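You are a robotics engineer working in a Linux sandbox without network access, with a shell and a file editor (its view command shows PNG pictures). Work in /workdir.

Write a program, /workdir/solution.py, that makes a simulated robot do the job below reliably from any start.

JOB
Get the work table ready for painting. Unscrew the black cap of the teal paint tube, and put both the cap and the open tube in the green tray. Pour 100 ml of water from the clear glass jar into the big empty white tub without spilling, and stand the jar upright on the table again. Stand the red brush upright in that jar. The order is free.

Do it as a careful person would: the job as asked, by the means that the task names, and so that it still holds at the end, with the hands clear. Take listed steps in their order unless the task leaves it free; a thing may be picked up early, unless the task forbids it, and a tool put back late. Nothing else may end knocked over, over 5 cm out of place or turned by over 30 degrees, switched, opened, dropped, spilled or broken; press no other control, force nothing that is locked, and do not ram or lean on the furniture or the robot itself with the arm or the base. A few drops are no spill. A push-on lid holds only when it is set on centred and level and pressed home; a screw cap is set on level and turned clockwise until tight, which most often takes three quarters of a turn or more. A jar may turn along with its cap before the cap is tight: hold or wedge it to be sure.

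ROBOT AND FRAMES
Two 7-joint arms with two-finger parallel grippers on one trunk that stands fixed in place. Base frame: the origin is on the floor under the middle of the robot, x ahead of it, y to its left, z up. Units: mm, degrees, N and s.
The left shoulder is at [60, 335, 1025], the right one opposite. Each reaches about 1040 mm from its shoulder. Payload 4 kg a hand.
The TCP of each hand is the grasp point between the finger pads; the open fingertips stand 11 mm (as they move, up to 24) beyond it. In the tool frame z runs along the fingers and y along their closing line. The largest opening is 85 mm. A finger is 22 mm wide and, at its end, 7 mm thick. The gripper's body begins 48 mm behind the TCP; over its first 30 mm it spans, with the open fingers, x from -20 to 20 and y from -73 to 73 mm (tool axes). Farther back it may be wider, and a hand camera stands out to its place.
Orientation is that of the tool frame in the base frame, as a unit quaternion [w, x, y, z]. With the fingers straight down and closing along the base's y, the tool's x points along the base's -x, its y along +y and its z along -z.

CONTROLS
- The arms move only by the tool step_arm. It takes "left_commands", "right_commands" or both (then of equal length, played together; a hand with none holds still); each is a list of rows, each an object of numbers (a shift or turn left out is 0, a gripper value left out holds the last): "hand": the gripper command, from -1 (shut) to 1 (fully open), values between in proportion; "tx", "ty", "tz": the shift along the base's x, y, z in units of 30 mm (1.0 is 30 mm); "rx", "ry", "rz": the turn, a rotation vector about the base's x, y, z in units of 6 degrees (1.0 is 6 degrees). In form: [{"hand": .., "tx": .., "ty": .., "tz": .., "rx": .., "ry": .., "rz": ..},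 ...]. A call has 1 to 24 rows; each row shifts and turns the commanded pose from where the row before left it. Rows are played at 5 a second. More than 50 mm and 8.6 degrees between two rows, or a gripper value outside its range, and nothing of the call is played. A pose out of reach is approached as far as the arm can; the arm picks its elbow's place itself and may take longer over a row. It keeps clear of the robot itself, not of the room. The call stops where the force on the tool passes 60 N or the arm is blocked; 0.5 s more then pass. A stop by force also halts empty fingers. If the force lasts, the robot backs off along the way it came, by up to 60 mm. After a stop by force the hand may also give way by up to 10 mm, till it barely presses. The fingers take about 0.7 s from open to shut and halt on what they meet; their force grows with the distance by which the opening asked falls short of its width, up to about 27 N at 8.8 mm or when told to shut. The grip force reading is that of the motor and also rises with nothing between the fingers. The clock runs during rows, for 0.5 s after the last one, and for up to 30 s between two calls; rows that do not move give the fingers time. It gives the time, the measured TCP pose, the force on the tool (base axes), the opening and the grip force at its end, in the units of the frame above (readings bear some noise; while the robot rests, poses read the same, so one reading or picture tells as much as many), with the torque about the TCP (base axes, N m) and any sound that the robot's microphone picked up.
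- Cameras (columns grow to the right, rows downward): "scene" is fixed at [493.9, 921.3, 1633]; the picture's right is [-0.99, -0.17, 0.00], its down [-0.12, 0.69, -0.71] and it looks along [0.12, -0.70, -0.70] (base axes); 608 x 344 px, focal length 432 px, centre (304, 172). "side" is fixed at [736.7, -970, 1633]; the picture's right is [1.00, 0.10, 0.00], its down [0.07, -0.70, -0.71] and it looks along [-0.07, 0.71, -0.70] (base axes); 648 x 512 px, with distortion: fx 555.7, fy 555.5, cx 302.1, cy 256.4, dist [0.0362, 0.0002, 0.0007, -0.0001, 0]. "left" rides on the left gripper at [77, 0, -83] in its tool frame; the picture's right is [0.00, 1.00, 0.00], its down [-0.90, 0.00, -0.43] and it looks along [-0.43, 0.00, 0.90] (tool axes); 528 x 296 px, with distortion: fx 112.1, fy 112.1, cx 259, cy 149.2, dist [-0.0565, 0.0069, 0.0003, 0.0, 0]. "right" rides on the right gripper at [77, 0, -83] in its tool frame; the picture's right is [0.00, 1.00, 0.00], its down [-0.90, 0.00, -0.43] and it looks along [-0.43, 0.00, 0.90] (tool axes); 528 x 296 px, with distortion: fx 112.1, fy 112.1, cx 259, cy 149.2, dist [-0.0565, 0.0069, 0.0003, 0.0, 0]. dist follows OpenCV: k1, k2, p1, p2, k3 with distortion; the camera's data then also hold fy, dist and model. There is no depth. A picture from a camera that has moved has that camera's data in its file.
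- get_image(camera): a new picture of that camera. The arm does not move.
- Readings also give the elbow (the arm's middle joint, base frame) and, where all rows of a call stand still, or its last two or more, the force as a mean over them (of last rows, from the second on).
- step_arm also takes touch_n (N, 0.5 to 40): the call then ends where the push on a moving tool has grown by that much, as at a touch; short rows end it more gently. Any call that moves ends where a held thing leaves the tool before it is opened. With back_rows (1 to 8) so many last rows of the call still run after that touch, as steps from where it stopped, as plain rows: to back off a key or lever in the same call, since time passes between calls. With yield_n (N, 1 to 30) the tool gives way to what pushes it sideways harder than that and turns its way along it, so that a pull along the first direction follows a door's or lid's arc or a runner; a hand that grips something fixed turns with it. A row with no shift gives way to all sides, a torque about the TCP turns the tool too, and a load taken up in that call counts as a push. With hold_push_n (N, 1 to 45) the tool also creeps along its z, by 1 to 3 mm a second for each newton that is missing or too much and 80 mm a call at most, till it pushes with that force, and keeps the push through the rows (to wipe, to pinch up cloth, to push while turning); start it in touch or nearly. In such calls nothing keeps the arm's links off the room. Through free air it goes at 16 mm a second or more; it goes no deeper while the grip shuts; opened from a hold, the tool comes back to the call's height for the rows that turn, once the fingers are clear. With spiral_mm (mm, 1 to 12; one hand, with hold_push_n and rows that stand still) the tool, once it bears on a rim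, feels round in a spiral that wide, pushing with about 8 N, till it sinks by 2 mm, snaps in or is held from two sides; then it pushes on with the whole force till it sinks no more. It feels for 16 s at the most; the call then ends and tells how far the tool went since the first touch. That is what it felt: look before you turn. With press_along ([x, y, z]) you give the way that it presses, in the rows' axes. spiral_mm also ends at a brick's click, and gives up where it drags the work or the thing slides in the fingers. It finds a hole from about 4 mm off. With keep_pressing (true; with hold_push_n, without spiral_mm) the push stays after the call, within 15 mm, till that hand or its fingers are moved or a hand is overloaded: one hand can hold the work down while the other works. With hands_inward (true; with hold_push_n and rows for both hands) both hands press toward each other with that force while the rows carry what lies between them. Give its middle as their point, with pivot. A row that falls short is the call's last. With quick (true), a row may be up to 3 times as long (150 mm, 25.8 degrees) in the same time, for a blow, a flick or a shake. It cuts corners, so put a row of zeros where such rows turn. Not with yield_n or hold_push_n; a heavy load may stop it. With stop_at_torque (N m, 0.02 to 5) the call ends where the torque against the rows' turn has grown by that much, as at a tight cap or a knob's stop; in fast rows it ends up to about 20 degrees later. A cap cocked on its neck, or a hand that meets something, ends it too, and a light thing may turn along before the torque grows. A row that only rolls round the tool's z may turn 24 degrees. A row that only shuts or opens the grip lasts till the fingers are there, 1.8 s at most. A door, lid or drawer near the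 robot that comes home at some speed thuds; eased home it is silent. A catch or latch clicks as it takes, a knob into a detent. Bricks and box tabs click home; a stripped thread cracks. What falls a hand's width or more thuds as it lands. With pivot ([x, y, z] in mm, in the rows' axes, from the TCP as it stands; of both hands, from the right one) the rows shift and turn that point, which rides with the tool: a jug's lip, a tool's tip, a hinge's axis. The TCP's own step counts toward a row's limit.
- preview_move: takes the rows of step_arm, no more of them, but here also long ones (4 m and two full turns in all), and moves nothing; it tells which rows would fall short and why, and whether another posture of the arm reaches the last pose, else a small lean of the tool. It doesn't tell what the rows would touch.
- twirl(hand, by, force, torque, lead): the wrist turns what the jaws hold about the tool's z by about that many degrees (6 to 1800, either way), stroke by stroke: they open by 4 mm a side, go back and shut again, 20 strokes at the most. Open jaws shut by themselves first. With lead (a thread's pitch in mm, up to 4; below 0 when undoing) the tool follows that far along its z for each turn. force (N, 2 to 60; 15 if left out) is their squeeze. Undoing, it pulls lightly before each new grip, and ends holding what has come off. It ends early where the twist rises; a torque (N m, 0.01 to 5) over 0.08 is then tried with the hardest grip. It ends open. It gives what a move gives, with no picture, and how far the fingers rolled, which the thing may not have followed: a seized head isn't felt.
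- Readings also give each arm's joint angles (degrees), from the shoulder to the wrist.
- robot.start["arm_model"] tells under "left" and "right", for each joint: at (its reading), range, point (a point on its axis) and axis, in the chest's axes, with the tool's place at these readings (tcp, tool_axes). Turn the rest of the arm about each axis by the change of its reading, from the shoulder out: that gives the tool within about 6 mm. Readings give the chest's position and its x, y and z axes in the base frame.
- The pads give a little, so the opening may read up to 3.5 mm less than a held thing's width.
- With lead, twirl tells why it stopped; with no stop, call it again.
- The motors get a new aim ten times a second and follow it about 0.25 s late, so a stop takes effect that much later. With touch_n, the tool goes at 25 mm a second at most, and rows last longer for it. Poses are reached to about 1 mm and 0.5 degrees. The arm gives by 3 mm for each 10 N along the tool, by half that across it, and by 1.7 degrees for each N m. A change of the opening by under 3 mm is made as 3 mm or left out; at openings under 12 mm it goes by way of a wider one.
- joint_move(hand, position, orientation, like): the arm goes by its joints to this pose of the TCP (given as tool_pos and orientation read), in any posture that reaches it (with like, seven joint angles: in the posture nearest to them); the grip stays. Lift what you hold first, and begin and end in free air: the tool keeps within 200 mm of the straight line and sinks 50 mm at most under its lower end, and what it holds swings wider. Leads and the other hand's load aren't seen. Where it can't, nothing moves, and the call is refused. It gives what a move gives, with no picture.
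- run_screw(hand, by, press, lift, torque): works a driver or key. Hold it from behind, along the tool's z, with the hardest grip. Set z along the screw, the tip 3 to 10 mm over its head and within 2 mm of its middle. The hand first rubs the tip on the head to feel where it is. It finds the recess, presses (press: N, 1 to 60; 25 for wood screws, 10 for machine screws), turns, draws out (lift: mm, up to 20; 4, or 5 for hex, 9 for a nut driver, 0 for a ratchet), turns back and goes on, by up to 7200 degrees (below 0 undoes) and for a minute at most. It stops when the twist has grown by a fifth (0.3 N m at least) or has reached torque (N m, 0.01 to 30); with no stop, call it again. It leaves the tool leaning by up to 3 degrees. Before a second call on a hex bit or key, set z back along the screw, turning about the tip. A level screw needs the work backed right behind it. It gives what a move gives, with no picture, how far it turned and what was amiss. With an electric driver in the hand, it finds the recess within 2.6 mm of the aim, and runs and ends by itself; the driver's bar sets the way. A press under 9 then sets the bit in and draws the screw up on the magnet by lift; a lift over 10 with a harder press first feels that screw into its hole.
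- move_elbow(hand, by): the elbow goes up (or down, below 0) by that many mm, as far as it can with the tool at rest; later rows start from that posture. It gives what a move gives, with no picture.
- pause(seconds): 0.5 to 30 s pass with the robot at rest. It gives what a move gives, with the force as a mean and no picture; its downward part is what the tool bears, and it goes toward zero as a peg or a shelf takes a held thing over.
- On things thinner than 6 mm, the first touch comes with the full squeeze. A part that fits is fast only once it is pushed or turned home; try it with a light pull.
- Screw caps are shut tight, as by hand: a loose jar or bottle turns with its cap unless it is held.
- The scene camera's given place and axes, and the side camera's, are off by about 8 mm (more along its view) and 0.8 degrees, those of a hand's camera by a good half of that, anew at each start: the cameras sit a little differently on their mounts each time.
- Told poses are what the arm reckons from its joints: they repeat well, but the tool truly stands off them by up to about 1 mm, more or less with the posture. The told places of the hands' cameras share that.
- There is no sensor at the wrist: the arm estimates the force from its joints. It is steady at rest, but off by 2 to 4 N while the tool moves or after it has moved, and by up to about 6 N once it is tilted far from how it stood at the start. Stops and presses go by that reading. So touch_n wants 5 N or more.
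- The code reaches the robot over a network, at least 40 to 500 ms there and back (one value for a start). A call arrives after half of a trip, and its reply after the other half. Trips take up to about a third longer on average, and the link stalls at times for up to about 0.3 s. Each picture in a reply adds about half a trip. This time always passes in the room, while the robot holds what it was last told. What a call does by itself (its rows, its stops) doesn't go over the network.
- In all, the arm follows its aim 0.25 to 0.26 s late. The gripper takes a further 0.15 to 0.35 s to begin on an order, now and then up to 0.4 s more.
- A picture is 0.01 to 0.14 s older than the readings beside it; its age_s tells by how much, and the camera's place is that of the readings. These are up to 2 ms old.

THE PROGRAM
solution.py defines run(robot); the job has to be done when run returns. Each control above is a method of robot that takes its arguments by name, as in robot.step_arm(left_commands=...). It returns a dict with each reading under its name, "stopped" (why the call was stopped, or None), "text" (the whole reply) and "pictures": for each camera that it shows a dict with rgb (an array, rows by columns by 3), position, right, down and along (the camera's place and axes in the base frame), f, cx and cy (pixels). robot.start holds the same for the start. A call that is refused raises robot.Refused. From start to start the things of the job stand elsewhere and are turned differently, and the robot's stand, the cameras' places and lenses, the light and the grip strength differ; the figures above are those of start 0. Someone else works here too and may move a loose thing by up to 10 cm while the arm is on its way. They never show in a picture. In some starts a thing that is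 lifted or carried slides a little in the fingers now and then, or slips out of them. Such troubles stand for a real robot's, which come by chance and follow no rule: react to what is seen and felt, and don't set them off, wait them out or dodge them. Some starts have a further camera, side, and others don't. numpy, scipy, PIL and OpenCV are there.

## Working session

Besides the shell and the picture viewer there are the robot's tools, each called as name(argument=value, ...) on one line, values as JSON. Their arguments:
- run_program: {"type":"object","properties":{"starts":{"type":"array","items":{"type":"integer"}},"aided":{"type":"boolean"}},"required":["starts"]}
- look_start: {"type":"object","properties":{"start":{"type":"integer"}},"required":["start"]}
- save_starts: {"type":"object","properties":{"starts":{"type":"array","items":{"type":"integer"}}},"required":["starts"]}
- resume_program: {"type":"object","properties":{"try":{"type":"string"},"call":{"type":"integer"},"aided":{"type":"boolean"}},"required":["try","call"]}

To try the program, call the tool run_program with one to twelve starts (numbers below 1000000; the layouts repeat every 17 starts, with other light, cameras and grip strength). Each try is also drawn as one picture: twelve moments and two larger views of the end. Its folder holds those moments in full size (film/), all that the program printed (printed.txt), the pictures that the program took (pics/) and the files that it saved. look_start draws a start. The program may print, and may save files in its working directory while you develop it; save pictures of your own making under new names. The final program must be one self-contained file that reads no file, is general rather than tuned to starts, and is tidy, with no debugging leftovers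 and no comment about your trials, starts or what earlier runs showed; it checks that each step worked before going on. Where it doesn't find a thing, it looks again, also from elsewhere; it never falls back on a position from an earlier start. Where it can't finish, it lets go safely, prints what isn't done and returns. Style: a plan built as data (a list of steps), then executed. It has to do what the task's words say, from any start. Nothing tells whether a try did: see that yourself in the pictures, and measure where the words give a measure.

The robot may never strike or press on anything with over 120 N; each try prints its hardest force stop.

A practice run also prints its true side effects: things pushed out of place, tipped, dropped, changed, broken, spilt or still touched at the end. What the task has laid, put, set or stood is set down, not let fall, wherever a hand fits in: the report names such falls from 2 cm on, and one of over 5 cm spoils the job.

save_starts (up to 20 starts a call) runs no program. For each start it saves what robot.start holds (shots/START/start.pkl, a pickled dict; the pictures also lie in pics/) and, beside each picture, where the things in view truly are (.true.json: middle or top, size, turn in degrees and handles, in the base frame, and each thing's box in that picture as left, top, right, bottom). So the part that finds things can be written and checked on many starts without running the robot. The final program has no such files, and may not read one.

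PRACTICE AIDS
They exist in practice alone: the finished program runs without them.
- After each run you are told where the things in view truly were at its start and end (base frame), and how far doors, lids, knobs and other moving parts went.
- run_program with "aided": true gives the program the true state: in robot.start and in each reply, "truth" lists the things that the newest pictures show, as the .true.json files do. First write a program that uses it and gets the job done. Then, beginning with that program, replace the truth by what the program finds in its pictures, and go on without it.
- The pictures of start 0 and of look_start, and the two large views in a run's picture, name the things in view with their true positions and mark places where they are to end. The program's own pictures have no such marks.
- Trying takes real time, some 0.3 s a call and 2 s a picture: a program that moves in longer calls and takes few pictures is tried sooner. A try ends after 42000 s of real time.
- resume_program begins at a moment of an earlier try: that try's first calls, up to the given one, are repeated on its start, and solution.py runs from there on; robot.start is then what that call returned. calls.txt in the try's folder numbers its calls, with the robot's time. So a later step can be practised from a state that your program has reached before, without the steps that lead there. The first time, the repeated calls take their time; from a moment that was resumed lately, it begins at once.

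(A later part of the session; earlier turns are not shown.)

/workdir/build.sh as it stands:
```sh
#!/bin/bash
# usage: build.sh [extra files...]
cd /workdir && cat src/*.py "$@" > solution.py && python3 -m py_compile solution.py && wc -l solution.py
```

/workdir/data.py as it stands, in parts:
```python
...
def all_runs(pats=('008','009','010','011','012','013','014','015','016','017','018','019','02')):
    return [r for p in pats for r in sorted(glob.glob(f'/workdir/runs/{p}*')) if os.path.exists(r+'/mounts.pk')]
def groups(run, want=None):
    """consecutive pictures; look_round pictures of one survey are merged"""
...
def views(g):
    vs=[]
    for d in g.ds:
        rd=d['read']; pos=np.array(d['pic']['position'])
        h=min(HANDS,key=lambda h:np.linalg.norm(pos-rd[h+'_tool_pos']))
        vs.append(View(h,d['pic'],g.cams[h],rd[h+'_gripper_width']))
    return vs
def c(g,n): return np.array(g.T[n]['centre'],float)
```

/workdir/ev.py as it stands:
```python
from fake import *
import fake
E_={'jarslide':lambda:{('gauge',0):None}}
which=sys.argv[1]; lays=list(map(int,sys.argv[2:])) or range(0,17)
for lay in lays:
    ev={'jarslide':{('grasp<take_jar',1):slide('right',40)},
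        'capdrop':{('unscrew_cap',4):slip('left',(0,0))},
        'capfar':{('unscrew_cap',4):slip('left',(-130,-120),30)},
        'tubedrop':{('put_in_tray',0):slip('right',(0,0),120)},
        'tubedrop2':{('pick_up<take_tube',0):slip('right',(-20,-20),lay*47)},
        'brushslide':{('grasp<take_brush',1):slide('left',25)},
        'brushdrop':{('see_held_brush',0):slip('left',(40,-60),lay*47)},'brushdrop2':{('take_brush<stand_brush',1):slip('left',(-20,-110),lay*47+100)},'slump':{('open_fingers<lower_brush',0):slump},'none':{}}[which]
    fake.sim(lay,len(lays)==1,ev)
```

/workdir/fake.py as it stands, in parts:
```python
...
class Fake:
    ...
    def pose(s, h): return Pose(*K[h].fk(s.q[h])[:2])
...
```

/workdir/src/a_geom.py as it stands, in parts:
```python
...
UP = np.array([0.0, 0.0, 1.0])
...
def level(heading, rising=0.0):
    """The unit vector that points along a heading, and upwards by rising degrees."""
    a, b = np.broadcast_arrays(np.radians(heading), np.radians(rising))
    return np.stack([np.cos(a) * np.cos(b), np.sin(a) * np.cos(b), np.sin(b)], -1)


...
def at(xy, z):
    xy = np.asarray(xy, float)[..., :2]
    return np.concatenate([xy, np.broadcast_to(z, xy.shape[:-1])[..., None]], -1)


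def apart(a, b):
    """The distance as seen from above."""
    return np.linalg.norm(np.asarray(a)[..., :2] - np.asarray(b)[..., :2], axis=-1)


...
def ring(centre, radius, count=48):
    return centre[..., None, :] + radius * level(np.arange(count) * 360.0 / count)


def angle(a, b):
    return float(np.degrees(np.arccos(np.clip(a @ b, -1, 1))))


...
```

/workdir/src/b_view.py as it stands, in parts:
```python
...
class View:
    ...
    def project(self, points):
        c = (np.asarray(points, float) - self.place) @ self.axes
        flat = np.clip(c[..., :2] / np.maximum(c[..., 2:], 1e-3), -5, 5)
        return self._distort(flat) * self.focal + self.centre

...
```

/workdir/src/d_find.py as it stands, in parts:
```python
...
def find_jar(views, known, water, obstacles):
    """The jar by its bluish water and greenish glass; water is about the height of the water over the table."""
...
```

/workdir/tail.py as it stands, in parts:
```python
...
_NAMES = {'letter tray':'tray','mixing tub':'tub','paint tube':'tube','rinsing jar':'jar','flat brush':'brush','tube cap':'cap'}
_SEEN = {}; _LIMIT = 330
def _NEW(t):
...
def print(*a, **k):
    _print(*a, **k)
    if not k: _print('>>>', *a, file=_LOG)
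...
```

```bash
cd /workdir && cat src/b_view.py; cat evs.sh
```

```text
# ---------------------------------------------------------------- pictures

# How a hand camera differs from what is told: the error of its mount (mm, degrees) and its colour cast.
Camera = namedtuple("Camera", "error cast", defaults=(np.zeros(6), np.zeros(3)))


class View:
    """A picture of a hand camera, corrected for that camera's errors."""

    def __init__(self, hand, picture, camera, opening):
        self.hand, self.opening = hand, opening
        self.rgb = np.asarray(picture["rgb"]).astype(np.float32)
        self.told_place = np.array(picture["position"], float)
        self.told_axes = Rotation.from_matrix(
            np.array([picture["right"], picture["down"], picture["along"]], float).T).as_matrix()
        self.focal = np.array([picture["f"], picture.get("fy", picture["f"])], float)
        self.centre = np.array([picture["cx"], picture["cy"]], float) - 0.5
        self.dist = np.array(picture.get("dist", np.zeros(5)), float)
        self.mount(camera.error)
        self.balance(camera.cast)

    def mount(self, error):
        self.place = self.told_place + self.told_axes @ error[:3]
        self.axes = self.told_axes @ cv2.Rodrigues(np.radians(error[3:]))[0]

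    def balance(self, cast):
        """Makes the pictures of the tones by which things are told apart; the table's grey is neutral in them."""
        r, g, b = np.moveaxis(np.log(cv2.GaussianBlur(self.rgb, (0, 0), 0.7) * np.exp(-cast, dtype=np.float32) + 8), -1, 0)
        self.tones = {"light": g, "dark": -g, "white": g + 0.7 * soft(g, 5.25, 5.56),
                      "green": g - r, "plain": r - g, "blue": b - r,
                      "red": np.maximum(r - g - 0.5 * np.maximum(g - b - 0.3, 0), 0),
                      "teal": soft(g - r, 0.2, 1.2) * soft(g - b, 0.22, 0.1),
                      "tray": soft(g - r, 0.3, 0.8) * soft(g - b, 0.1, 0.2) * soft(g - b, 0.7, 0.5)}

    def _distort(self, p):
        k1, k2, p1, p2, k3 = self.dist
        x, y = p[..., 0], p[..., 1]
        r2 = x * x + y * y
        k = 1 + r2 * (k1 + r2 * (k2 + r2 * k3))
        return np.stack([x * k + 2 * p1 * x * y + p2 * (r2 + 2 * x * x),
                         y * k + p1 * (r2 + 2 * y * y) + 2 * p2 * x * y], -1)

    def project(self, points):
        c = (np.asarray(points, float) - self.place) @ self.axes
        flat = np.clip(c[..., :2] / np.maximum(c[..., 2:], 1e-3), -5, 5)
        return self._distort(flat) * self.focal + self.centre

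    def bearings(self, pixels):
        """Unit vectors towards pixels, in the camera's own axes."""
        seen = (np.asarray(pixels, float) - self.centre) / self.focal
        p = seen.copy()
        for _ in range(25):
            p += 0.7 * (seen - self._distort(p))
        return unit(np.concatenate([p, np.ones_like(p[..., :1])], -1))

    def rays(self, pixels):
        return self.bearings(pixels) @ self.axes.T

    def on_plane(self, pixels, z):
        d = self.rays(pixels)
        return self.place + d * ((z - self.place[2]) / np.minimum(d[..., 2], -1e-3))[..., None]

    def shows(self, pixels):
        """Whether pixels lie in the picture and clear of the camera's own gripper."""
        h, w = self.rgb.shape[:2]
        inside = (pixels[..., 0] > 2) & (pixels[..., 0] < w - 3) & (pixels[..., 1] > 2) & (pixels[..., 1] < h - 3)
        x, y = np.moveaxis((pixels - self.centre) / self.focal, -1, 0)
        pad = 0.0042 * self.opening
        return inside & (y < np.interp(np.abs(x), [pad - 0.04, pad, pad + 0.2, 1.0, 1.9], [0.65, 0.1, 0.1, 0.42, 1.35]))

    def sample(self, pixels, tone=None):
        image = self.tones.get(tone, self.rgb)
        flat = np.asarray(pixels, np.float32).reshape(-1, 2)
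        padded = np.zeros((-(-len(flat) // 1024) * 1024, 2), np.float32)
        padded[:len(flat)] = flat
        values = cv2.remap(image, padded.reshape(-1, 1024, 2), None, cv2.INTER_CUBIC, borderMode=cv2.BORDER_REPLICATE)
        return values.reshape(len(padded), -1)[:len(flat)].reshape(pixels.shape[:-1] + image.shape[2:])


class Plan:
    """A grid on the table; pictures are laid on it as seen from above."""

    def __init__(self, low, high, step):
        self.low, self.step = np.array(low, float), step
        self.xy = np.stack(np.meshgrid(np.arange(low[0], high[0], step), np.arange(low[1], high[1], step)), -1)

    def points(self, z):
        return np.concatenate([self.xy, np.full_like(self.xy[..., :1], z)], -1)

    def place(self, cells):
        return self.low + self.step * np.asarray(cells, float)

    def lay(self, view, z, tone=None, steepest=70.0):
        """The picture on the plane at height z, and the cells that it shows well."""
        points = self.points(z)
        pixels = view.project(points)
        steep = unit(view.place - points)[..., 2] > np.cos(np.radians(steepest))
        return view.sample(pixels, tone), view.shows(pixels) & steep

    def blend(self, views, z, tone):
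        """A tone on the plane at height z, as the mean of the views that show it."""
        images, good = map(np.array, zip(*[self.lay(view, z, tone) for view in views]))
        return ((images * good).sum(0) / np.maximum(good.sum(0), 1)).astype(np.float32)

    def offsets(self, reach):
        steps = np.arange(-(reach // self.step), reach // self.step + 1) * self.step
        return np.stack(np.meshgrid(steps, steps), -1).astype(np.float32)

    def mean(self, image, inner, outer):
        """The mean of an image over a ring round each cell."""
        distance = np.linalg.norm(self.offsets(outer), axis=-1)
        kernel = ((distance >= inner) & (distance <= outer)).astype(np.float32)
        return cv2.filter2D(image, -1, kernel / kernel.sum())

    def discs(self, views, z, tone, step, radius):
        """For each cell, how clearly the views agree on a disc round it in which a tone is higher by step."""
        slopes = count = 0
        for view in views:
            image, good = self.lay(view, z, tone)
            slope = np.stack(np.gradient(image)[::-1], -1)
            size = np.linalg.norm(slope, axis=-1) + 1e-6
            slopes, count = slopes + slope * (good * np.tanh(3 * size / step) / size)[..., None], count + good
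        slopes = (slopes / np.maximum(count, 0.4 * len(views))[..., None]).astype(np.float32)
        offsets = self.offsets(radius + 2 * self.step)
        weights = np.exp(-((np.linalg.norm(offsets, axis=-1) - radius) / self.step) ** 2)
        kernel = -offsets * (weights / weights.sum() / radius)[..., None]
        return sum(cv2.filter2D(slopes[..., k], -1, kernel[..., k]) for k in (0, 1))

    def peaks(self, image, count, spacing):
        """The places of the highest maxima."""
        image, places = image.copy(), []
        for _ in range(count):
            places.append(self.xy.reshape(-1, 2)[image.argmax()])
            image[apart(self.xy, places[-1]) < spacing] = -np.inf
        return places


def peak(values, k):
    """The place of a maximum between samples."""
    a, b, c = values[k - 1], values[k], values[k + 1]
    return k + 0.5 * (a - c) / min(a - 2 * b + c, -1e-9)


def matches(views):
    """Spots on the table that two views share: (view, view, pixel, pixel)."""
    plan, half, reach = Plan((330, -620), (1150, 620), 2.5), 7, 14
    laid = []
    for view in views:
        image, good = plan.lay(view, TABLE + 15, steepest=58.0)
        image = cv2.GaussianBlur(image, (0, 0), 0.8)
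        laid.append((image, cv2.erode(good.astype(np.uint8), np.ones((2 * half + 1,) * 2), borderValue=0)))
    found = []
    for i, (first, good_first) in enumerate(laid):
        grey = np.sqrt(np.maximum(first.mean(2), 1))
        corners = cv2.goodFeaturesToTrack(grey, 160, 0.002, 6, mask=good_first, blockSize=7)
        for x, y in ([] if corners is None else corners[:, 0].astype(int)):
            patch = first[y - half:y + half + 1, x - half:x + half + 1]
            x0, y0 = max(x - half - reach, 0), max(y - half - reach, 0)
            for j, (second, good_second) in enumerate(laid):
                if j == i or not good_second[y, x]:
                    continue
                score = cv2.matchTemplate(second[y0:y + half + reach + 1, x0:x + half + reach + 1], patch,
                                          cv2.TM_CCOEFF_NORMED)
                v, u = np.unravel_index(score.argmax(), score.shape)
                if score[v, u] < 0.85 or not (0 < u < score.shape[1] - 1 and 0 < v < score.shape[0] - 1):
                    continue
                other = (x0 + half + peak(score[v], u), y0 + half + peak(score[:, u], v))
                found.append((i, j, views[i].project(at(plan.place((x, y)), TABLE + 15)),
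                              views[j].project(at(plan.place(other), TABLE + 15))))
    return found


def mount_errors(views):
    """How the hand cameras really sit on their mounts: rays to the same spot have to meet, most on the table."""
    found = matches(views)
    errors, usual = np.zeros(12), np.tile([4, 4, 8, 0.5, 0.5, 0.5], 2)
    if len(found) < 100:
        return errors.reshape(2, 6), 0
    index = np.array([m[:2] for m in found])
    bearings = np.array([m[2:] for m in found])
    bearings = np.concatenate([bearings, bearings[..., :1]], -1)
    for n, view in enumerate(views):
        bearings[index == n] = view.bearings(bearings[index == n][:, :2])

    def meeting(errors):
        """Per match: by how many pixels the rays miss, the height at which they meet, and its pixels per mm."""
        for view in views:
            view.mount(errors.reshape(2, 6)[HANDS.index(view.hand)])
        places = np.array([v.place for v in views])[index]
        a, b = np.einsum("nkij,nkj->kni", np.array([v.axes for v in views])[index], bearings)
        base, normal = places[:, 1] - places[:, 0], np.cross(a, b)
        spread = np.hypot(np.linalg.norm(np.cross(base, a), axis=1), np.linalg.norm(np.cross(base, b), axis=1))
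        sine = np.linalg.norm(normal, axis=1) + 1e-6
        height = places[:, 0, 2] + a[:, 2] * (np.cross(base, b) * normal).sum(1) / sine ** 2
        focal = views[0].focal[0]
        return -focal * (base * normal).sum(1) / spread, height, focal * sine / 450

    def residuals(errors, on_table):
        miss, height, gain = meeting(errors)
        return np.r_[miss, ((height - TABLE) * gain)[on_table], 0.3 * errors / usual]

    on_table = np.zeros(len(found), bool)
    for scale, band in ((1.5, 0), (0.5, 7), (0.3, 4), (0.25, 3), (0.25, 0)):
        errors = least_squares(residuals, errors, loss="cauchy", f_scale=scale, x_scale=usual, args=(on_table,)).x
        miss, height, gain = meeting(errors)
        on_table = (np.abs(height - TABLE) < band) & (np.abs(miss) < 0.6) & (gain > 0.06)
    return errors.reshape(2, 6), int((np.abs(miss) < 0.5).sum())


def colour_cast(views):
    """The cast of one camera, from the grey of the table before the robot."""
    laid = [Plan((470, -220), (720, 200), 8).lay(view, TABLE) for view in views]
    colours = np.log(np.maximum(np.concatenate([image[good] for image, good in laid]), 1))
    return np.clip(np.median(colours - colours[:, 1:2], 0), -0.2, 0.2)


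def calibrate(views):
    """Corrects the views; gives each hand's camera and the number of matches that agree with them."""
    errors, agreeing = mount_errors(views)
    cameras = {hand: Camera(error, colour_cast([view for view in views if view.hand == hand]))
               for hand, error in zip(HANDS, errors)}
    for view in views:
        view.balance(cameras[view.hand].cast)
    return cameras, agreeing
#!/bin/bash
cd /workdir
for w in "$@"; do (python3 ev.py $w 0 1 3 5 6 9 10 13 15 > /tmp/e_$w.txt 2>&1) & [ $(jobs -r | wc -l) -ge 2 ] && wait -n; done; wait
for w in "$@"; do echo "== $w"; sed -E "s/ l-hand\/tray:[3-7]@open_fingers<put_in_tray//; s/Setback in '[^']*'://g; s/ the (cap|tube|brush) is not in the (left|right) hand.\|The [a-z]* is out of the [a-z]* hand.\|/LOST /" /tmp/e_$w.txt | cut -c1-300 | tail -12; done
```

```bash
cd /workdir && cat > e33.py <<'EOF'
from data import *
from multiprocessing import Pool
def one(r):
    out=[]; gs=groups(r); rng=np.random.default_rng(1)
    for g in gs:
        if 'jar' not in g.T or g.first: continue
        j=c(g,'jar')
        if g.who=='close_in' and abs(angle(g.pose['right'].axes[:,2],-UP)-70)<3 and apart(g.pose['right'].place,j)<110: kind,w='close',62.0
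        elif g.who=='see_held_brush': kind,w='low',38.0
        else: continue
        vs=views(g)
        for d in (0,20,50,95):
            k=g.things['jar']._replace(place=at(j,740)+max(d,2)*level(rng.uniform(0,360)))
            t=find_jar(vs,k,w,np.zeros((0,4)))
            out.append((kind,d,g.tag,None if t is None else (apart(t.place,j),t.quality)))
    return out
R=sum(Pool(2).map(one,all_runs(sys.argv[1].split(','))),[])
for k in ('close','low'):
  for d in (0,20,50,95):
    A=[r for r in R if r[0]==k and r[1]==d]
    print(k,d,len(A),'none',[r[2] for r in A if r[3] is None],'bad',[(r[2],np.round(r[3],2).tolist()) for r in A if r[3] and r[3][0]>8],'q',np.sort([r[3][1] for r in A if r[3]])[:4].round(2))
EOF
./build.sh && time python3 e33.py 013,014; head -30 data.py
```

```text
1577 solution.py
close 0 70 none [] bad [] q [0.48 0.48 0.51 0.51]
close 20 70 none [] bad [] q [0.39 0.39 0.41 0.41]
close 50 70 none [] bad [] q [0.39 0.39 0.41 0.41]
close 95 70 none [] bad [] q [0.39 0.39 0.41 0.41]
low 0 12 none [] bad [] q [0.43 0.53 0.54 0.6 ]
low 20 12 none [] bad [('014/88:91', [26.18, 0.37]), ('014/89:91', [10.91, 0.54])] q [0.37 0.43 0.44 0.51]
low 50 12 none [] bad [('014/88:91', [26.8, 0.37]), ('014/89:91', [10.86, 0.54])] q [0.37 0.43 0.44 0.51]
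low 95 12 none [] bad [('014/88:91', [201.58, 0.36]), ('014/89:91', [10.87, 0.54])] q [0.36 0.43 0.44 0.51]
from dev import *
NAMES = {'letter tray':'tray','mixing tub':'tub','paint tube':'tube','rinsing jar':'jar','flat brush':'brush','tube cap':'cap'}
class Group: pass
def all_runs(pats=('008','009','010','011','012','013','014','015','016','017','018','019','02')):
    return [r for p in pats for r in sorted(glob.glob(f'/workdir/runs/{p}*')) if os.path.exists(r+'/mounts.pk')]
def groups(run, want=None):
    """consecutive pictures; look_round pictures of one survey are merged"""
    m=pickle.load(open(run+'/mounts.pk','rb')); out=[]; T={}; last=-9
    for f in sorted(glob.glob(run+'/p[0-9]*.pkl')):
        n=int(os.path.basename(f)[1:-4]); d=pickle.load(open(f,'rb'))
        for t in d.get('truth') or []:
            if not (t['name']=='paint tube' and t['centre'][0]>930 and t['centre'][1]>-150): T[NAMES.get(t['name'],t['name'])]=t
        who=d['who'].replace('_call2<','').replace('look<','').split('<')[0]
        if '010_' in run: who='look_round' if n<15 else {16:'close_in',18:'close_in',23:'see_held_tube',24:'see_held_tube',26:'see_held_tube',27:'see_held_tube'}.get(n,'other')
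        if not(out and out[-1].who==who and (n==last+1 or who=='look_round' and n<=last+3)):
            g=Group(); g.who=who; g.ns=[]; g.ds=[]; g.run=run; g.mounts=m; g.tag=os.path.basename(run).replace('_start','/')+':%d'%n; g.first=not out
            g.things={k:Thing(*v) for k,v in d.get('things',{}).items()}; g.loads={h:(l[0],Thing(*l[1])) for h,l in d.get('loads',{}).items()}; out.append(g)
        g=out[-1]; g.ns.append(n); g.ds.append(d); g.T=dict(T); last=n
    first=out[0]; first.cams={h:Camera(m[h]) for h in HANDS}; vs=views(first)[:8]
    cams={h:Camera(m[h],colour_cast([v for v in vs if v.hand==h])) for h in HANDS}
    for g in out: g.cams=cams
    out=[g for g in out if want is None or g.who in want]
    for g in out:
        g.read=g.ds[-1]['read']
        g.pose={h:Pose(np.array(g.read[h+'_tool_pos'],float),Rotation.from_quat(np.roll(g.read[h+'_orientation'],-1)).as_matrix()) for h in HANDS}
    return out
def views(g):
    vs=[]
    for d in g.ds:
        rd=d['read']; pos=np.array(d['pic']['position'])
real	0m15.144s
user	0m26.681s
sys	0m0.985s
```

```bash
cd /workdir && cat > e34.py <<'EOF'
from data import *
ims=[]
for r in ['runs/014_start88','runs/014_start89','runs/014_start94','runs/014_start90']:
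    for g in groups('/workdir/'+r,['see_held_brush']):
        v=views(g)[0]; j=c(g,'jar'); im=cv2.resize(v.rgb.astype(np.uint8),None,fx=4,fy=4,interpolation=cv2.INTER_CUBIC)
        p=(v.project(at(j,790))+0.5)*4
        for z in (740,840):
            for q in (v.project(ring(at(j,z),39.5,12))+0.5)*4: cv2.circle(im,tuple(q.astype(int)),1,(255,255,0),-1)
        x,y=p.astype(int); im=cv2.copyMakeBorder(im,300,300,300,300,cv2.BORDER_CONSTANT)
        ims.append(im[y+100:y+500,x+100:x+500]); print(g.tag,j,g.pose['right'].place)
cv2.imwrite('v/e34.png',np.hstack(ims)[...,::-1])
EOF
python3 e34.py
```

```text
014/88:91 [431. -48. 790.] [ 589.5 -257.7  960.7]
014/89:91 [428. 131. 790.] [590.4 -95.3 959.8]
014/94:91 [497.  20. 790.] [ 589.4 -192.5  959.9]
014/90:91 [587.  79. 790.] [ 589.5 -130.7  960. ]
```

View /workdir/v/e34.png

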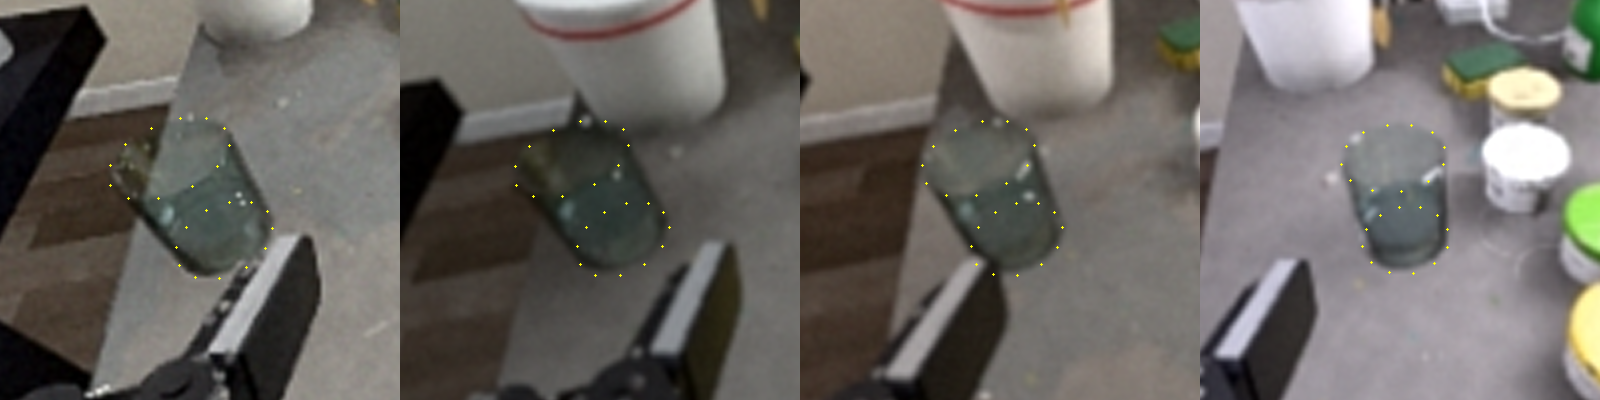

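```bash
cd /workdir && time python3 fake.py 2>&1 | cut -c1-220 | tail -20; time ./evs.sh slump jarslide
```

```text
L0 t174 wet47 The brush leans in the jar by 5 degrees.|The job is done.  l-hand/tray:6@open_fingers<put_in_tray
L1 t171 wet46 The brush leans in the jar by 5 degrees.|The job is done.  l-hand/tray:6@open_fingers<put_in_tray
L2 t171 wet46 The brush leans in the jar by 5 degrees.|The job is done.  l-hand/tray:7@open_fingers<put_in_tray
L3 t175 wet47 The brush leans in the jar by 5 degrees.|The job is done.  l-hand/tray:6@open_fingers<put_in_tray l/jump:8@lower_brush<stand_brush
L4 t171 wet46 The brush leans in the jar by 5 degrees.|The job is done.  
L5 t174 wet47 The brush leans in the jar by 5 degrees.|The job is done.  
L6 t170 wet46 The brush leans in the jar by 5 degrees.|The job is done.  l-hand/tray:6@open_fingers<put_in_tray
L7 t174 wet47 The brush leans in the jar by 5 degrees.|The job is done.  l-hand/tray:6@open_fingers<put_in_tray
L8 t172 wet47 The brush leans in the jar by 5 degrees.|The job is done.  l-hand/tray:6@open_fingers<put_in_tray
L9 t173 wet47 The brush leans in the jar by 5 degrees.|The job is done.  l-hand/tray:3@open_fingers<put_in_tray l/jump:1@lower_brush<stand_brush
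L10 t172 wet46 The brush leans in the jar by 5 degrees.|The job is done.  l/jump:3@lower_brush<stand_brush
L11 t173 wet46 The brush leans in the jar by 5 degrees.|The job is done.  l-hand/tray:6@open_fingers<put_in_tray l/jump:7@lower_brush<stand_brush
L12 t173 wet46 The brush leans in the jar by 5 degrees.|The job is done.  l/jump:6@lower_brush<stand_brush
L13 t176 wet47 The brush leans in the jar by 5 degrees.|The job is done.  
L14 t172 wet46 The brush leans in the jar by 5 degrees.|The job is done.  l-hand/tray:6@open_fingers<put_in_tray
L15 t175 wet47 The brush leans in the jar by 5 degrees.|The job is done.  l-hand/tray:3@open_fingers<put_in_tray l/jump:3@lower_brush<stand_brush
L16 t174 wet46 The brush leans in the jar by 5 degrees.|The job is done.  l-hand/tray:6@open_fingers<put_in_tray
== slump
L0 t189 wet62 The brush leans in the jar by 34 degrees.|The brush leans in the jar by 5 degrees.|The job is done. 
L1 t186 wet61 The brush leans in the jar by 34 degrees.|The brush leans in the jar by 5 degrees.|The job is done. 
L3 t190 wet62 The brush leans in the jar by 34 degrees.|The brush leans in the jar by 5 degrees.|The job is done.  l/jump:8@lower_brush<stand_brush
L5 t189 wet62 The brush leans in the jar by 34 degrees.|The brush leans in the jar by 5 degrees.|The job is done.  
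L6 t185 wet61 The brush leans in the jar by 34 degrees.|The brush leans in the jar by 5 degrees.|The job is done. 
L9 t188 wet62 The brush leans in the jar by 34 degrees.|The brush leans in the jar by 5 degrees.|The job is done.  l/jump:1@lower_brush<stand_brush
L10 t187 wet61 The brush leans in the jar by 34 degrees.|The brush leans in the jar by 5 degrees.|The job is done.  l/jump:3@lower_brush<stand_brush
L13 t191 wet62 The brush leans in the jar by 34 degrees.|The brush leans in the jar by 5 degrees.|The job is done.  
L15 t190 wet62 The brush leans in the jar by 34 degrees.|The brush leans in the jar by 5 degrees.|The job is done.  l/jump:3@lower_brush<stand_brush
== jarslide
L0 t207 wet47 The jar has slid down in the fingers.|The brush leans in the jar by 5 degrees.|The job is done. 
L1 t202 wet46 The jar has slid down in the fingers.|The brush leans in the jar by 5 degrees.|The job is done. 
L3 t207 wet47 The jar has slid down in the fingers.|The brush leans in the jar by 5 degrees.|The job is done. 
L5 t206 wet47 The jar has slid down in the fingers.|The brush leans in the jar by 5 degrees.|The job is done.  
L6 t200 wet46 The jar has slid down in the fingers.|The brush leans in the jar by 5 degrees.|The job is done. 
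L9 t204 wet46 The jar has slid down in the fingers.|The brush leans in the jar by 5 degrees.|The job is done.  l/jump:3@lower_brush<stand_brush
L10 t202 wet46 The jar has slid down in the fingers.|The brush leans in the jar by 5 degrees.|The job is done.  l/jump:6@lower_brush<stand_brush
L13 t208 wet47 The jar has slid down in the fingers.|The brush leans in the jar by 5 degrees.|The job is done.  
L15 t207 wet47 The jar has slid down in the fingers.|The brush leans in the jar by 5 degrees.|The job is done.  l/jump:6@lower_brush<stand_brush
real	0m31.187s
user	0m31.154s
sys	0m0.046s

real	0m17.592s
user	0m33.341s
sys	0m0.062s
```

```bash
cd /workdir && sed -i 's/_LIMIT = 330/_LIMIT = 700/' tail.py && ./build.sh tail.py
```

```text
1638 solution.py
```

run_program(starts=[102,103,104,105,106,107,108,109,110,111,112,113])

```text
start 102: the program ran to its end; ended at 246 s after 108 calls; force stops 0; side effects: none; picture: runs/015_start102/film.png
truly, at the start (base frame, mm): paint tube middle [637.0, -127.0, 754.0], turned 90.0 degrees; letter tray middle [830.0, -310.0, 757.0], turned 90.0 degrees; rinsing jar middle [639.0, 29.0, 790.0], turned 139.0 degrees; mixing tub middle [586.0, 449.0, 819.0], turned -42.0 degrees; work table top [850.0, 0.0, 740.0], turned 0.0 degrees; flat brush middle [921.0, 70.0, 855.0], turned 110.0 degrees
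truly, at the end (base frame, mm): paint tube middle [811.0, -372.0, 758.0], turned 16.0 degrees; letter tray middle [830.0, -311.0, 757.0], turned 90.0 degrees; rinsing jar middle [675.0, 29.0, 790.0], turned 137.0 degrees; mixing tub middle [586.0, 449.0, 819.0], turned -42.0 degrees; work table top [850.0, 0.0, 740.0], turned 0.0 degrees; flat brush middle [702.0, 12.0, 852.0], turned 51.0 degrees; gesso pot lid middle [760.0, 108.0, 789.0], turned -90.0 degrees; gesso pot middle [760.0, 108.0, 766.0], turned -90.0 degrees; varnish pot lid middle [795.0, 210.0, 789.0], turned -90.0 degrees; green paint pot lid middle [800.0, 12.0, 789.0], turned -90.0 degrees; yellow paint pot lid middle [765.0, -80.0, 789.0], turned -90.0 degrees; varnish pot middle [795.0, 210.0, 766.0], turned -90.0 degrees; green paint pot middle [800.0, 12.0, 766.0], turned -90.0 degrees; tube cap middle [786.0, -220.0, 756.0], turned -104.0 degrees; yellow paint pot middle [765.0, -80.0, 766.0], turned -90.0 degrees; brush pot middle [895.0, 60.0, 792.0], turned 0.0 degrees
truly, parts that move: small spray bottle trigger turns from 0 (shut) to 20 (open) degrees: -0 at the start, -0 to -0 on the way, -0 at the end
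Setback in 'put the cap in the tray': the left hand fell short (None).
The jar has given 96 ml.
The brush leans in the jar by 5 degrees.
The job is done.

start 103: the program ran to its end; ended at 180 s after 94 calls; force stops 0; side effects: none; picture: runs/015_start103/film.png
truly, at the start (base frame, mm): paint tube middle [587.0, -127.0, 754.0], turned 90.0 degrees; letter tray middle [780.0, -310.0, 757.0], turned 90.0 degrees; rinsing jar middle [586.0, 105.0, 790.0], turned 121.0 degrees; mixing tub middle [549.0, 371.0, 819.0], turned -61.0 degrees; work table top [800.0, 0.0, 740.0], turned 0.0 degrees; flat brush middle [871.0, 70.0, 855.0], turned 110.0 degrees
truly, at the end (base frame, mm): paint tube middle [779.0, -341.0, 758.0], turned 87.0 degrees; letter tray middle [781.0, -311.0, 757.0], turned 90.0 degrees; rinsing jar middle [600.0, 105.0, 790.0], turned 121.0 degrees; mixing tub middle [549.0, 371.0, 819.0], turned -61.0 degrees; work table top [800.0, 0.0, 740.0], turned 0.0 degrees; flat brush middle [629.0, 88.0, 851.0], turned 67.0 degrees; yellow paint pot lid middle [715.0, -80.0, 789.0], turned -90.0 degrees; yellow paint pot middle [715.0, -80.0, 766.0], turned -90.0 degrees; gesso pot lid middle [710.0, 108.0, 789.0], turned -90.0 degrees; varnish pot lid middle [745.0, 210.0, 789.0], turned -90.0 degrees; green paint pot lid middle [750.0, 12.0, 789.0], turned -90.0 degrees; tube cap middle [723.0, -218.0, 756.0], turned -115.0 degrees; gesso pot middle [710.0, 108.0, 766.0], turned -90.0 degrees; varnish pot middle [745.0, 210.0, 766.0], turned -90.0 degrees; green paint pot middle [750.0, 12.0, 766.0], turned -90.0 degrees; small spray bottle trigger middle [880.0, 274.0, 920.0], turned to -0.0 degrees (shut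 0.0, open 20.0)
truly, parts that move: small spray bottle trigger turns from 0 (shut) to 20 (open) degrees: -0 at the start, -0 to -0 on the way, -0 at the end
The jar has given 99 ml.
The brush leans in the jar by 8 degrees.
The job is done.

start 104: the program ran to its end; ended at 179 s after 94 calls; force stops 0; side effects: none; picture: runs/015_start104/film.png
truly, at the start (base frame, mm): paint tube middle [587.0, -127.0, 754.0], turned 90.0 degrees; letter tray middle [720.0, -381.0, 757.0], turned -174.0 degrees; rinsing jar middle [598.0, 27.0, 790.0], turned 143.0 degrees; mixing tub middle [509.0, 223.0, 819.0], turned 93.0 degrees; work table top [800.0, 0.0, 740.0], turned 0.0 degrees; flat brush middle [871.0, 70.0, 855.0], turned 110.0 degrees
truly, at the end (base frame, mm): paint tube middle [717.0, -406.0, 758.0], turned 73.0 degrees; letter tray middle [720.0, -381.0, 757.0], turned -174.0 degrees; rinsing jar middle [633.0, 27.0, 790.0], turned 142.0 degrees; mixing tub middle [509.0, 223.0, 819.0], turned 93.0 degrees; work table top [800.0, 0.0, 740.0], turned 0.0 degrees; flat brush middle [662.0, 13.0, 852.0], turned 61.0 degrees; gesso pot lid middle [710.0, 108.0, 789.0], turned -90.0 degrees; yellow paint pot lid middle [715.0, -80.0, 789.0], turned -90.0 degrees; gesso pot middle [710.0, 108.0, 766.0], turned -90.0 degrees; tube cap middle [636.0, -323.0, 756.0], turned -113.0 degrees; varnish pot lid middle [745.0, 210.0, 789.0], turned -90.0 degrees; green paint pot lid middle [750.0, 12.0, 789.0], turned -90.0 degrees; yellow paint pot middle [715.0, -80.0, 766.0], turned -90.0 degrees; varnish pot middle [745.0, 210.0, 766.0], turned -90.0 degrees; green paint pot middle [750.0, 12.0, 766.0], turned -90.0 degrees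; brush pot middle [845.0, 60.0, 792.0], turned 0.0 degrees
truly, parts that move: small spray bottle trigger turns from 0 (shut) to 20 (open) degrees: -0 at the start, -0 to -0 on the way, -0 at the end
The jar has given 101 ml.
The brush leans in the jar by 6 degrees.
The job is done.

start 105: the program ran to its end; ended at 213 s after 94 calls; force stops 0; side effects: none; picture: runs/015_start105/film.png
truly, at the start (base frame, mm): paint tube middle [537.0, -177.0, 754.0], turned 90.0 degrees; letter tray middle [602.0, -429.0, 757.0], turned 170.0 degrees; rinsing jar middle [394.0, -48.0, 790.0], turned -169.0 degrees; mixing tub middle [438.0, 331.0, 819.0], turned -100.0 degrees; work table top [750.0, -50.0, 740.0], turned 0.0 degrees; flat brush middle [821.0, 20.0, 855.0], turned 110.0 degrees
truly, at the end (base frame, mm): paint tube middle [617.0, -426.0, 758.0], turned 74.0 degrees; letter tray middle [602.0, -429.0, 757.0], turned 170.0 degrees; rinsing jar middle [432.0, -48.0, 790.0], turned -170.0 degrees; mixing tub middle [438.0, 331.0, 819.0], turned -100.0 degrees; work table top [750.0, -50.0, 740.0], turned 0.0 degrees; flat brush middle [463.0, -60.0, 851.0], turned 65.0 degrees; yellow paint pot lid middle [665.0, -130.0, 789.0], turned -90.0 degrees; yellow paint pot middle [665.0, -130.0, 766.0], turned -90.0 degrees; tube cap middle [518.0, -396.0, 756.0], turned -134.0 degrees; green paint pot lid middle [700.0, -38.0, 789.0], turned -90.0 degrees; gesso pot lid middle [660.0, 58.0, 789.0], turned -90.0 degrees; green paint pot middle [700.0, -38.0, 766.0], turned -90.0 degrees; gesso pot middle [660.0, 58.0, 766.0], turned -90.0 degrees; varnish pot lid middle [695.0, 160.0, 789.0], turned -90.0 degrees; varnish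 pot middle [695.0, 160.0, 766.0], turned -90.0 degrees; brush pot middle [795.0, 10.0, 792.0], turned 0.0 degrees
truly, parts that move: small spray bottle trigger turns from 0 (shut) to 20 (open) degrees: -0 at the start, -0 to -0 on the way, -0 at the end
The jar has given 102 ml.
The brush leans in the jar by 18 degrees.
The job is done.

start 106: the program ran to its end; ended at 205 s after 112 calls; force stops 0; side effects: none; picture: runs/015_start106/film.png
truly, at the start (base frame, mm): paint tube middle [537.0, -77.0, 754.0], turned 90.0 degrees; letter tray middle [583.0, -356.0, 757.0], turned -154.0 degrees; rinsing jar middle [393.0, 131.0, 790.0], turned -57.0 degrees; mixing tub middle [457.0, 330.0, 819.0], turned -126.0 degrees; work table top [750.0, 50.0, 740.0], turned 0.0 degrees; flat brush middle [821.0, 120.0, 855.0], turned 110.0 degrees; tube cap middle [590.0, -23.0, 760.0], turned 90.0 degrees; yellow paint pot lid middle [665.0, -30.0, 789.0], turned -90.0 degrees; yellow paint pot middle [665.0, -30.0, 766.0], turned -90.0 degrees
truly, at the end (base frame, mm): paint tube middle [599.0, -403.0, 758.0], turned 76.0 degrees; letter tray middle [584.0, -357.0, 757.0], turned -154.0 degrees; rinsing jar middle [432.0, 132.0, 790.0], turned -57.0 degrees; mixing tub middle [457.0, 330.0, 819.0], turned -126.0 degrees; work table top [750.0, 50.0, 740.0], turned 0.0 degrees; flat brush middle [421.0, 157.0, 836.0], turned 29.0 degrees; yellow paint pot lid middle [665.0, -30.0, 789.0], turned -90.0 degrees; yellow paint pot middle [665.0, -30.0, 766.0], turned -90.0 degrees; green paint pot lid middle [700.0, 62.0, 789.0], turned -90.0 degrees; green paint pot middle [700.0, 62.0, 766.0], turned -90.0 degrees; gesso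 pot lid middle [660.0, 158.0, 789.0], turned -90.0 degrees; tube cap middle [502.0, -333.0, 756.0], turned -120.0 degrees; gesso pot middle [660.0, 158.0, 766.0], turned -90.0 degrees; brush pot middle [795.0, 110.0, 792.0], turned 0.0 degrees; varnish pot lid middle [695.0, 260.0, 789.0], turned -90.0 degrees; varnish pot middle [695.0, 260.0, 766.0], turned -90.0 degrees
truly, parts that move: small spray bottle trigger turns from 0 (shut) to 20 (open) degrees: -0 at the start, -0 to -0 on the way, -0 at the end
The jar has given 98 ml.
The brush leans in the jar by 27 degrees.
The brush has moved.
The brush has moved.
The brush leans in the jar by 12 degrees.
The job is done.

start 107: the program ran to its end; ended at 190 s after 94 calls; force stops 0; side effects: none; picture: runs/015_start107/film.png
truly, at the start (base frame, mm): paint tube middle [587.0, -127.0, 754.0], turned 90.0 degrees; letter tray middle [716.0, -448.0, 757.0], turned -169.0 degrees; rinsing jar middle [553.0, 78.0, 790.0], turned 23.0 degrees; mixing tub middle [520.0, 421.0, 819.0], turned 126.0 degrees; work table top [800.0, 0.0, 740.0], turned 0.0 degrees; flat brush middle [871.0, 70.0, 855.0], turned 110.0 degrees; gesso pot lid middle [710.0, 108.0, 789.0], turned -90.0 degrees
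truly, at the end (base frame, mm): paint tube middle [716.0, -472.0, 758.0], turned 76.0 degrees; letter tray middle [717.0, -449.0, 757.0], turned -169.0 degrees; rinsing jar middle [589.0, 78.0, 790.0], turned 22.0 degrees; mixing tub middle [520.0, 421.0, 819.0], turned 126.0 degrees; work table top [800.0, 0.0, 740.0], turned 0.0 degrees; flat brush middle [620.0, 68.0, 851.0], turned 62.0 degrees; yellow paint pot lid middle [715.0, -80.0, 789.0], turned -90.0 degrees; yellow paint pot middle [715.0, -80.0, 766.0], turned -90.0 degrees; gesso pot lid middle [710.0, 108.0, 789.0], turned -90.0 degrees; varnish pot lid middle [745.0, 210.0, 789.0], turned -90.0 degrees; gesso pot middle [710.0, 108.0, 766.0], turned -90.0 degrees; green paint pot lid middle [750.0, 12.0, 789.0], turned -90.0 degrees; varnish pot middle [745.0, 210.0, 766.0], turned -90.0 degrees; green paint pot middle [750.0, 12.0, 766.0], turned -90.0 degrees; small spray bottle trigger middle [880.0, 274.0, 920.0], turned to -0.0 degrees (shut 0.0, open 20.0); sponge middle [735.0, 320.0, 756.0]
truly, parts that move: small spray bottle trigger turns from 0 (shut) to 20 (open) degrees: -0 at the start, -0 to -0 on the way, -0 at the end; softbox switch turns from -9 (shut) to 9 (open) degrees: 9 at the start, 9 to 9 on the way, 9 at the end
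The jar has given 101 ml.
The brush leans in the jar by 6 degrees.
The job is done.

start 108: the program ran to its end; ended at 198 s after 94 calls; force stops 0; side effects: none; picture: runs/015_start108/film.png
truly, at the start (base frame, mm): paint tube middle [587.0, -77.0, 754.0], turned 90.0 degrees; letter tray middle [780.0, -260.0, 757.0], turned 90.0 degrees; rinsing jar middle [571.0, 166.0, 790.0], turned -1.0 degrees; mixing tub middle [546.0, 357.0, 819.0], turned 173.0 degrees; work table top [800.0, 50.0, 740.0], turned 0.0 degrees; flat brush middle [871.0, 120.0, 855.0], turned 110.0 degrees
truly, at the end (base frame, mm): paint tube middle [772.0, -291.0, 758.0], turned 85.0 degrees; letter tray middle [781.0, -261.0, 757.0], turned 90.0 degrees; rinsing jar middle [594.0, 166.0, 790.0], turned 2.0 degrees; mixing tub middle [546.0, 357.0, 819.0], turned 173.0 degrees; work table top [800.0, 50.0, 740.0], turned 0.0 degrees; flat brush middle [620.0, 146.0, 851.0], turned 56.0 degrees; yellow paint pot lid middle [715.0, -30.0, 789.0], turned -90.0 degrees; yellow paint pot middle [715.0, -30.0, 766.0], turned -90.0 degrees; gesso pot lid middle [710.0, 158.0, 789.0], turned -90.0 degrees; varnish pot lid middle [745.0, 260.0, 789.0], turned -90.0 degrees; tube cap middle [735.0, -167.0, 756.0], turned -104.0 degrees; gesso pot middle [710.0, 158.0, 766.0], turned -90.0 degrees; green paint pot lid middle [750.0, 62.0, 789.0], turned -90.0 degrees; varnish pot middle [745.0, 260.0, 766.0], turned -90.0 degrees; green paint pot middle [750.0, 62.0, 766.0], turned -90.0 degrees; sponge middle [735.0, 370.0, 756.0]
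truly, parts that move: small spray bottle trigger turns from 0 (shut) to 20 (open) degrees: -0 at the start, -0 to -0 on the way, -0 at the end
The jar has given 98 ml.
The brush leans in the jar by 10 degrees.
The job is done.

start 109: the program ran to its end; ended at 205 s after 94 calls; force stops 0; side effects: none; picture: runs/015_start109/film.png
truly, at the start (base frame, mm): paint tube middle [537.0, -177.0, 754.0], turned 90.0 degrees; letter tray middle [730.0, -360.0, 757.0], turned 90.0 degrees; rinsing jar middle [408.0, 55.0, 790.0], turned 133.0 degrees; mixing tub middle [459.0, 375.0, 819.0], turned 107.0 degrees; work table top [750.0, -50.0, 740.0], turned 0.0 degrees; flat brush middle [821.0, 20.0, 855.0], turned 110.0 degrees; gesso pot lid middle [660.0, 58.0, 789.0], turned -90.0 degrees; varnish pot lid middle [695.0, 160.0, 789.0], turned -90.0 degrees; gesso pot middle [660.0, 58.0, 766.0], turned -90.0 degrees; varnish pot middle [695.0, 160.0, 766.0], turned -90.0 degrees; sponge middle [685.0, 270.0, 756.0]
truly, at the end (base frame, mm): paint tube middle [730.0, -388.0, 758.0], turned 90.0 degrees; letter tray middle [730.0, -360.0, 757.0], turned 90.0 degrees; rinsing jar middle [445.0, 56.0, 790.0], turned 133.0 degrees; mixing tub middle [459.0, 375.0, 819.0], turned 107.0 degrees; work table top [750.0, -50.0, 740.0], turned 0.0 degrees; flat brush middle [476.0, 45.0, 852.0], turned 68.0 degrees; yellow paint pot lid middle [665.0, -130.0, 789.0], turned -90.0 degrees; yellow paint pot middle [665.0, -130.0, 766.0], turned -90.0 degrees; green paint pot lid middle [700.0, -38.0, 789.0], turned -90.0 degrees; tube cap middle [677.0, -273.0, 756.0], turned -107.0 degrees; green paint pot middle [700.0, -38.0,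 766.0], turned -90.0 degrees; gesso pot lid middle [660.0, 58.0, 789.0], turned -90.0 degrees; gesso pot middle [660.0, 58.0, 766.0], turned -90.0 degrees; brush pot middle [795.0, 10.0, 792.0], turned 0.0 degrees; varnish pot lid middle [695.0, 160.0, 789.0], turned -90.0 degrees; varnish pot middle [695.0, 160.0, 766.0], turned -90.0 degrees
truly, parts that move: small spray bottle trigger turns from 0 (shut) to 20 (open) degrees: -0 at the start, -0 to -0 on the way, -0 at the end
The jar has given 97 ml.
The brush leans in the jar by 9 degrees.
The job is done.

start 110: the program ran to its end; ended at 181 s after 94 calls; force stops 0; side effects: none; picture: runs/015_start110/film.png
truly, at the start (base frame, mm): paint tube middle [587.0, -127.0, 754.0], turned 90.0 degrees; letter tray middle [780.0, -310.0, 757.0], turned 90.0 degrees; rinsing jar middle [450.0, 69.0, 790.0], turned 73.0 degrees; mixing tub middle [491.0, 415.0, 819.0], turned 115.0 degrees; work table top [800.0, 0.0, 740.0], turned 0.0 degrees; flat brush middle [871.0, 70.0, 855.0], turned 110.0 degrees
truly, at the end (base frame, mm): paint tube middle [775.0, -338.0, 758.0], turned 88.0 degrees; letter tray middle [781.0, -311.0, 757.0], turned 90.0 degrees; rinsing jar middle [486.0, 70.0, 790.0], turned 73.0 degrees; mixing tub middle [491.0, 415.0, 819.0], turned 115.0 degrees; work table top [800.0, 0.0, 740.0], turned 0.0 degrees; flat brush middle [513.0, 52.0, 852.0], turned 51.0 degrees; yellow paint pot lid middle [715.0, -80.0, 789.0], turned -90.0 degrees; yellow paint pot middle [715.0, -80.0, 766.0], turned -90.0 degrees; tube cap middle [726.0, -215.0, 756.0], turned -104.0 degrees; green paint pot lid middle [750.0, 12.0, 789.0], turned -90.0 degrees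; green paint pot middle [750.0, 12.0, 766.0], turned -90.0 degrees; gesso pot lid middle [710.0, 108.0, 789.0], turned -90.0 degrees; gesso pot middle [710.0, 108.0, 766.0], turned -90.0 degrees; varnish pot lid middle [745.0, 210.0, 789.0], turned -90.0 degrees; varnish pot middle [745.0, 210.0, 766.0], turned -90.0 degrees; brush pot middle [845.0, 60.0, 792.0], turned 0.0 degrees
truly, parts that move: small spray bottle trigger turns from 0 (shut) to 20 (open) degrees: -0 at the start, -0 to -0 on the way, -0 at the end
The jar has given 100 ml.
The brush leans in the jar by 4 degrees.
The job is done.

start 111: the program ran to its end; ended at 198 s after 94 calls; force stops 0; side effects: none; picture: runs/015_start111/film.png
truly, at the start (base frame, mm): paint tube middle [587.0, -177.0, 754.0], turned 90.0 degrees; letter tray middle [780.0, -360.0, 757.0], turned 90.0 degrees; rinsing jar middle [461.0, 20.0, 790.0], turned 23.0 degrees; mixing tub middle [540.0, 248.0, 819.0], turned -51.0 degrees; work table top [800.0, -50.0, 740.0], turned 0.0 degrees; flat brush middle [871.0, 20.0, 855.0], turned 110.0 degrees
truly, at the end (base frame, mm): paint tube middle [780.0, -390.0, 758.0], turned 89.0 degrees; letter tray middle [781.0, -361.0, 757.0], turned 90.0 degrees; rinsing jar middle [498.0, 21.0, 790.0], turned 25.0 degrees; mixing tub middle [540.0, 248.0, 819.0], turned -51.0 degrees; work table top [800.0, -50.0, 740.0], turned 0.0 degrees; flat brush middle [528.0, 9.0, 852.0], turned 66.0 degrees; yellow paint pot lid middle [715.0, -130.0, 789.0], turned -90.0 degrees; yellow paint pot middle [715.0, -130.0, 766.0], turned -90.0 degrees; tube cap middle [733.0, -278.0, 756.0], turned -93.0 degrees; green paint pot lid middle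 [750.0, -38.0, 789.0], turned -90.0 degrees; gesso pot lid middle [710.0, 58.0, 789.0], turned -90.0 degrees; green paint pot middle [750.0, -38.0, 766.0], turned -90.0 degrees; gesso pot middle [710.0, 58.0, 766.0], turned -90.0 degrees; varnish pot lid middle [745.0, 160.0, 789.0], turned -90.0 degrees; varnish pot middle [745.0, 160.0, 766.0], turned -90.0 degrees; brush pot middle [845.0, 10.0, 792.0], turned 0.0 degrees
truly, parts that move: small spray bottle trigger turns from 0 (shut) to 20 (open) degrees: -0 at the start, -0 to -0 on the way, -0 at the end
The jar has given 98 ml.
The brush leans in the jar by 7 degrees.
The job is done.

start 112: the program ran to its end; ended at 180 s after 94 calls; force stops 0; side effects: none; picture: runs/015_start112/film.png
truly, at the start (base frame, mm): paint tube middle [587.0, -127.0, 754.0], turned 90.0 degrees; letter tray middle [693.0, -433.0, 757.0], turned 18.0 degrees; rinsing jar middle [510.0, 12.0, 790.0], turned 94.0 degrees; mixing tub middle [489.0, 226.0, 819.0], turned -72.0 degrees; work table top [800.0, 0.0, 740.0], turned 0.0 degrees; flat brush middle [871.0, 70.0, 855.0], turned 110.0 degrees; gesso pot lid middle [710.0, 108.0, 789.0], turned -90.0 degrees
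truly, at the end (base frame, mm): paint tube middle [705.0, -455.0, 758.0], turned 74.0 degrees; letter tray middle [693.0, -433.0, 757.0], turned 18.0 degrees; rinsing jar middle [547.0, 14.0, 790.0], turned 95.0 degrees; mixing tub middle [489.0, 226.0, 819.0], turned -72.0 degrees; work table top [800.0, 0.0, 740.0], turned 0.0 degrees; flat brush middle [576.0, -1.0, 851.0], turned 58.0 degrees; yellow paint pot lid middle [715.0, -80.0, 789.0], turned -90.0 degrees; gesso pot lid middle [710.0, 108.0, 789.0], turned -90.0 degrees; yellow paint pot middle [715.0, -80.0, 766.0], turned -90.0 degrees; tube cap middle [632.0, -398.0, 756.0], turned -129.0 degrees; gesso pot middle [710.0, 108.0, 766.0], turned -90.0 degrees; green paint pot lid middle [750.0, 12.0, 789.0], turned -90.0 degrees; varnish pot lid middle [745.0, 210.0, 789.0], turned -90.0 degrees; green paint pot middle [750.0, 12.0, 766.0], turned -90.0 degrees; varnish pot middle [745.0, 210.0, 766.0], turned -90.0 degrees; brush pot middle [845.0, 60.0, 792.0], turned 0.0 degrees
truly, parts that move: small spray bottle trigger turns from 0 (shut) to 20 (open) degrees: -0 at the start, -0 to -0 on the way, -0 at the end
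The jar has given 104 ml.
The brush leans in the jar by 8 degrees.
The job is done.

start 113: the program ran to its end; ended at 222 s after 94 calls; force stops 0; side effects: none; picture: runs/015_start113/film.png
truly, at the start (base frame, mm): paint tube middle [537.0, -177.0, 754.0], turned 90.0 degrees; letter tray middle [667.0, -410.0, 757.0], turned 2.0 degrees; rinsing jar middle [534.0, 36.0, 790.0], turned -72.0 degrees; mixing tub middle [491.0, 379.0, 819.0], turned 47.0 degrees; work table top [750.0, -50.0, 740.0], turned 0.0 degrees; flat brush middle [821.0, 20.0, 855.0], turned 110.0 degrees
truly, at the end (base frame, mm): paint tube middle [680.0, -422.0, 758.0], turned 75.0 degrees; letter tray middle [667.0, -410.0, 757.0], turned 2.0 degrees; rinsing jar middle [545.0, 37.0, 790.0], turned -72.0 degrees; mixing tub middle [491.0, 379.0, 819.0], turned 47.0 degrees; work table top [750.0, -50.0, 740.0], turned 0.0 degrees; flat brush middle [573.0, 22.0, 852.0], turned 67.0 degrees; yellow paint pot lid middle [665.0, -130.0, 789.0], turned -90.0 degrees; yellow paint pot middle [665.0, -130.0, 766.0], turned -90.0 degrees; gesso pot lid middle [660.0, 58.0, 789.0], turned -90.0 degrees; green paint pot lid middle [700.0, -38.0, 789.0], turned -90.0 degrees; varnish pot lid middle [695.0, 160.0, 789.0], turned -90.0 degrees; green paint pot middle [700.0, -38.0, 766.0], turned -90.0 degrees; gesso pot middle [660.0, 58.0, 766.0], turned -90.0 degrees; tube cap middle [575.0, -369.0, 756.0], turned -128.0 degrees; varnish pot middle [695.0, 160.0, 766.0], turned -90.0 degrees; small spray bottle trigger middle [830.0, 224.0, 920.0], turned to -0.0 degrees (shut 0.0, open 20.0)
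truly, parts that move: small spray bottle trigger turns from 0 (shut) to 20 (open) degrees: -0 at the start, -0 to -0 on the way, -0 at the end
The jar has given 103 ml.
The brush leans in the jar by 6 degrees.
The job is done.
```

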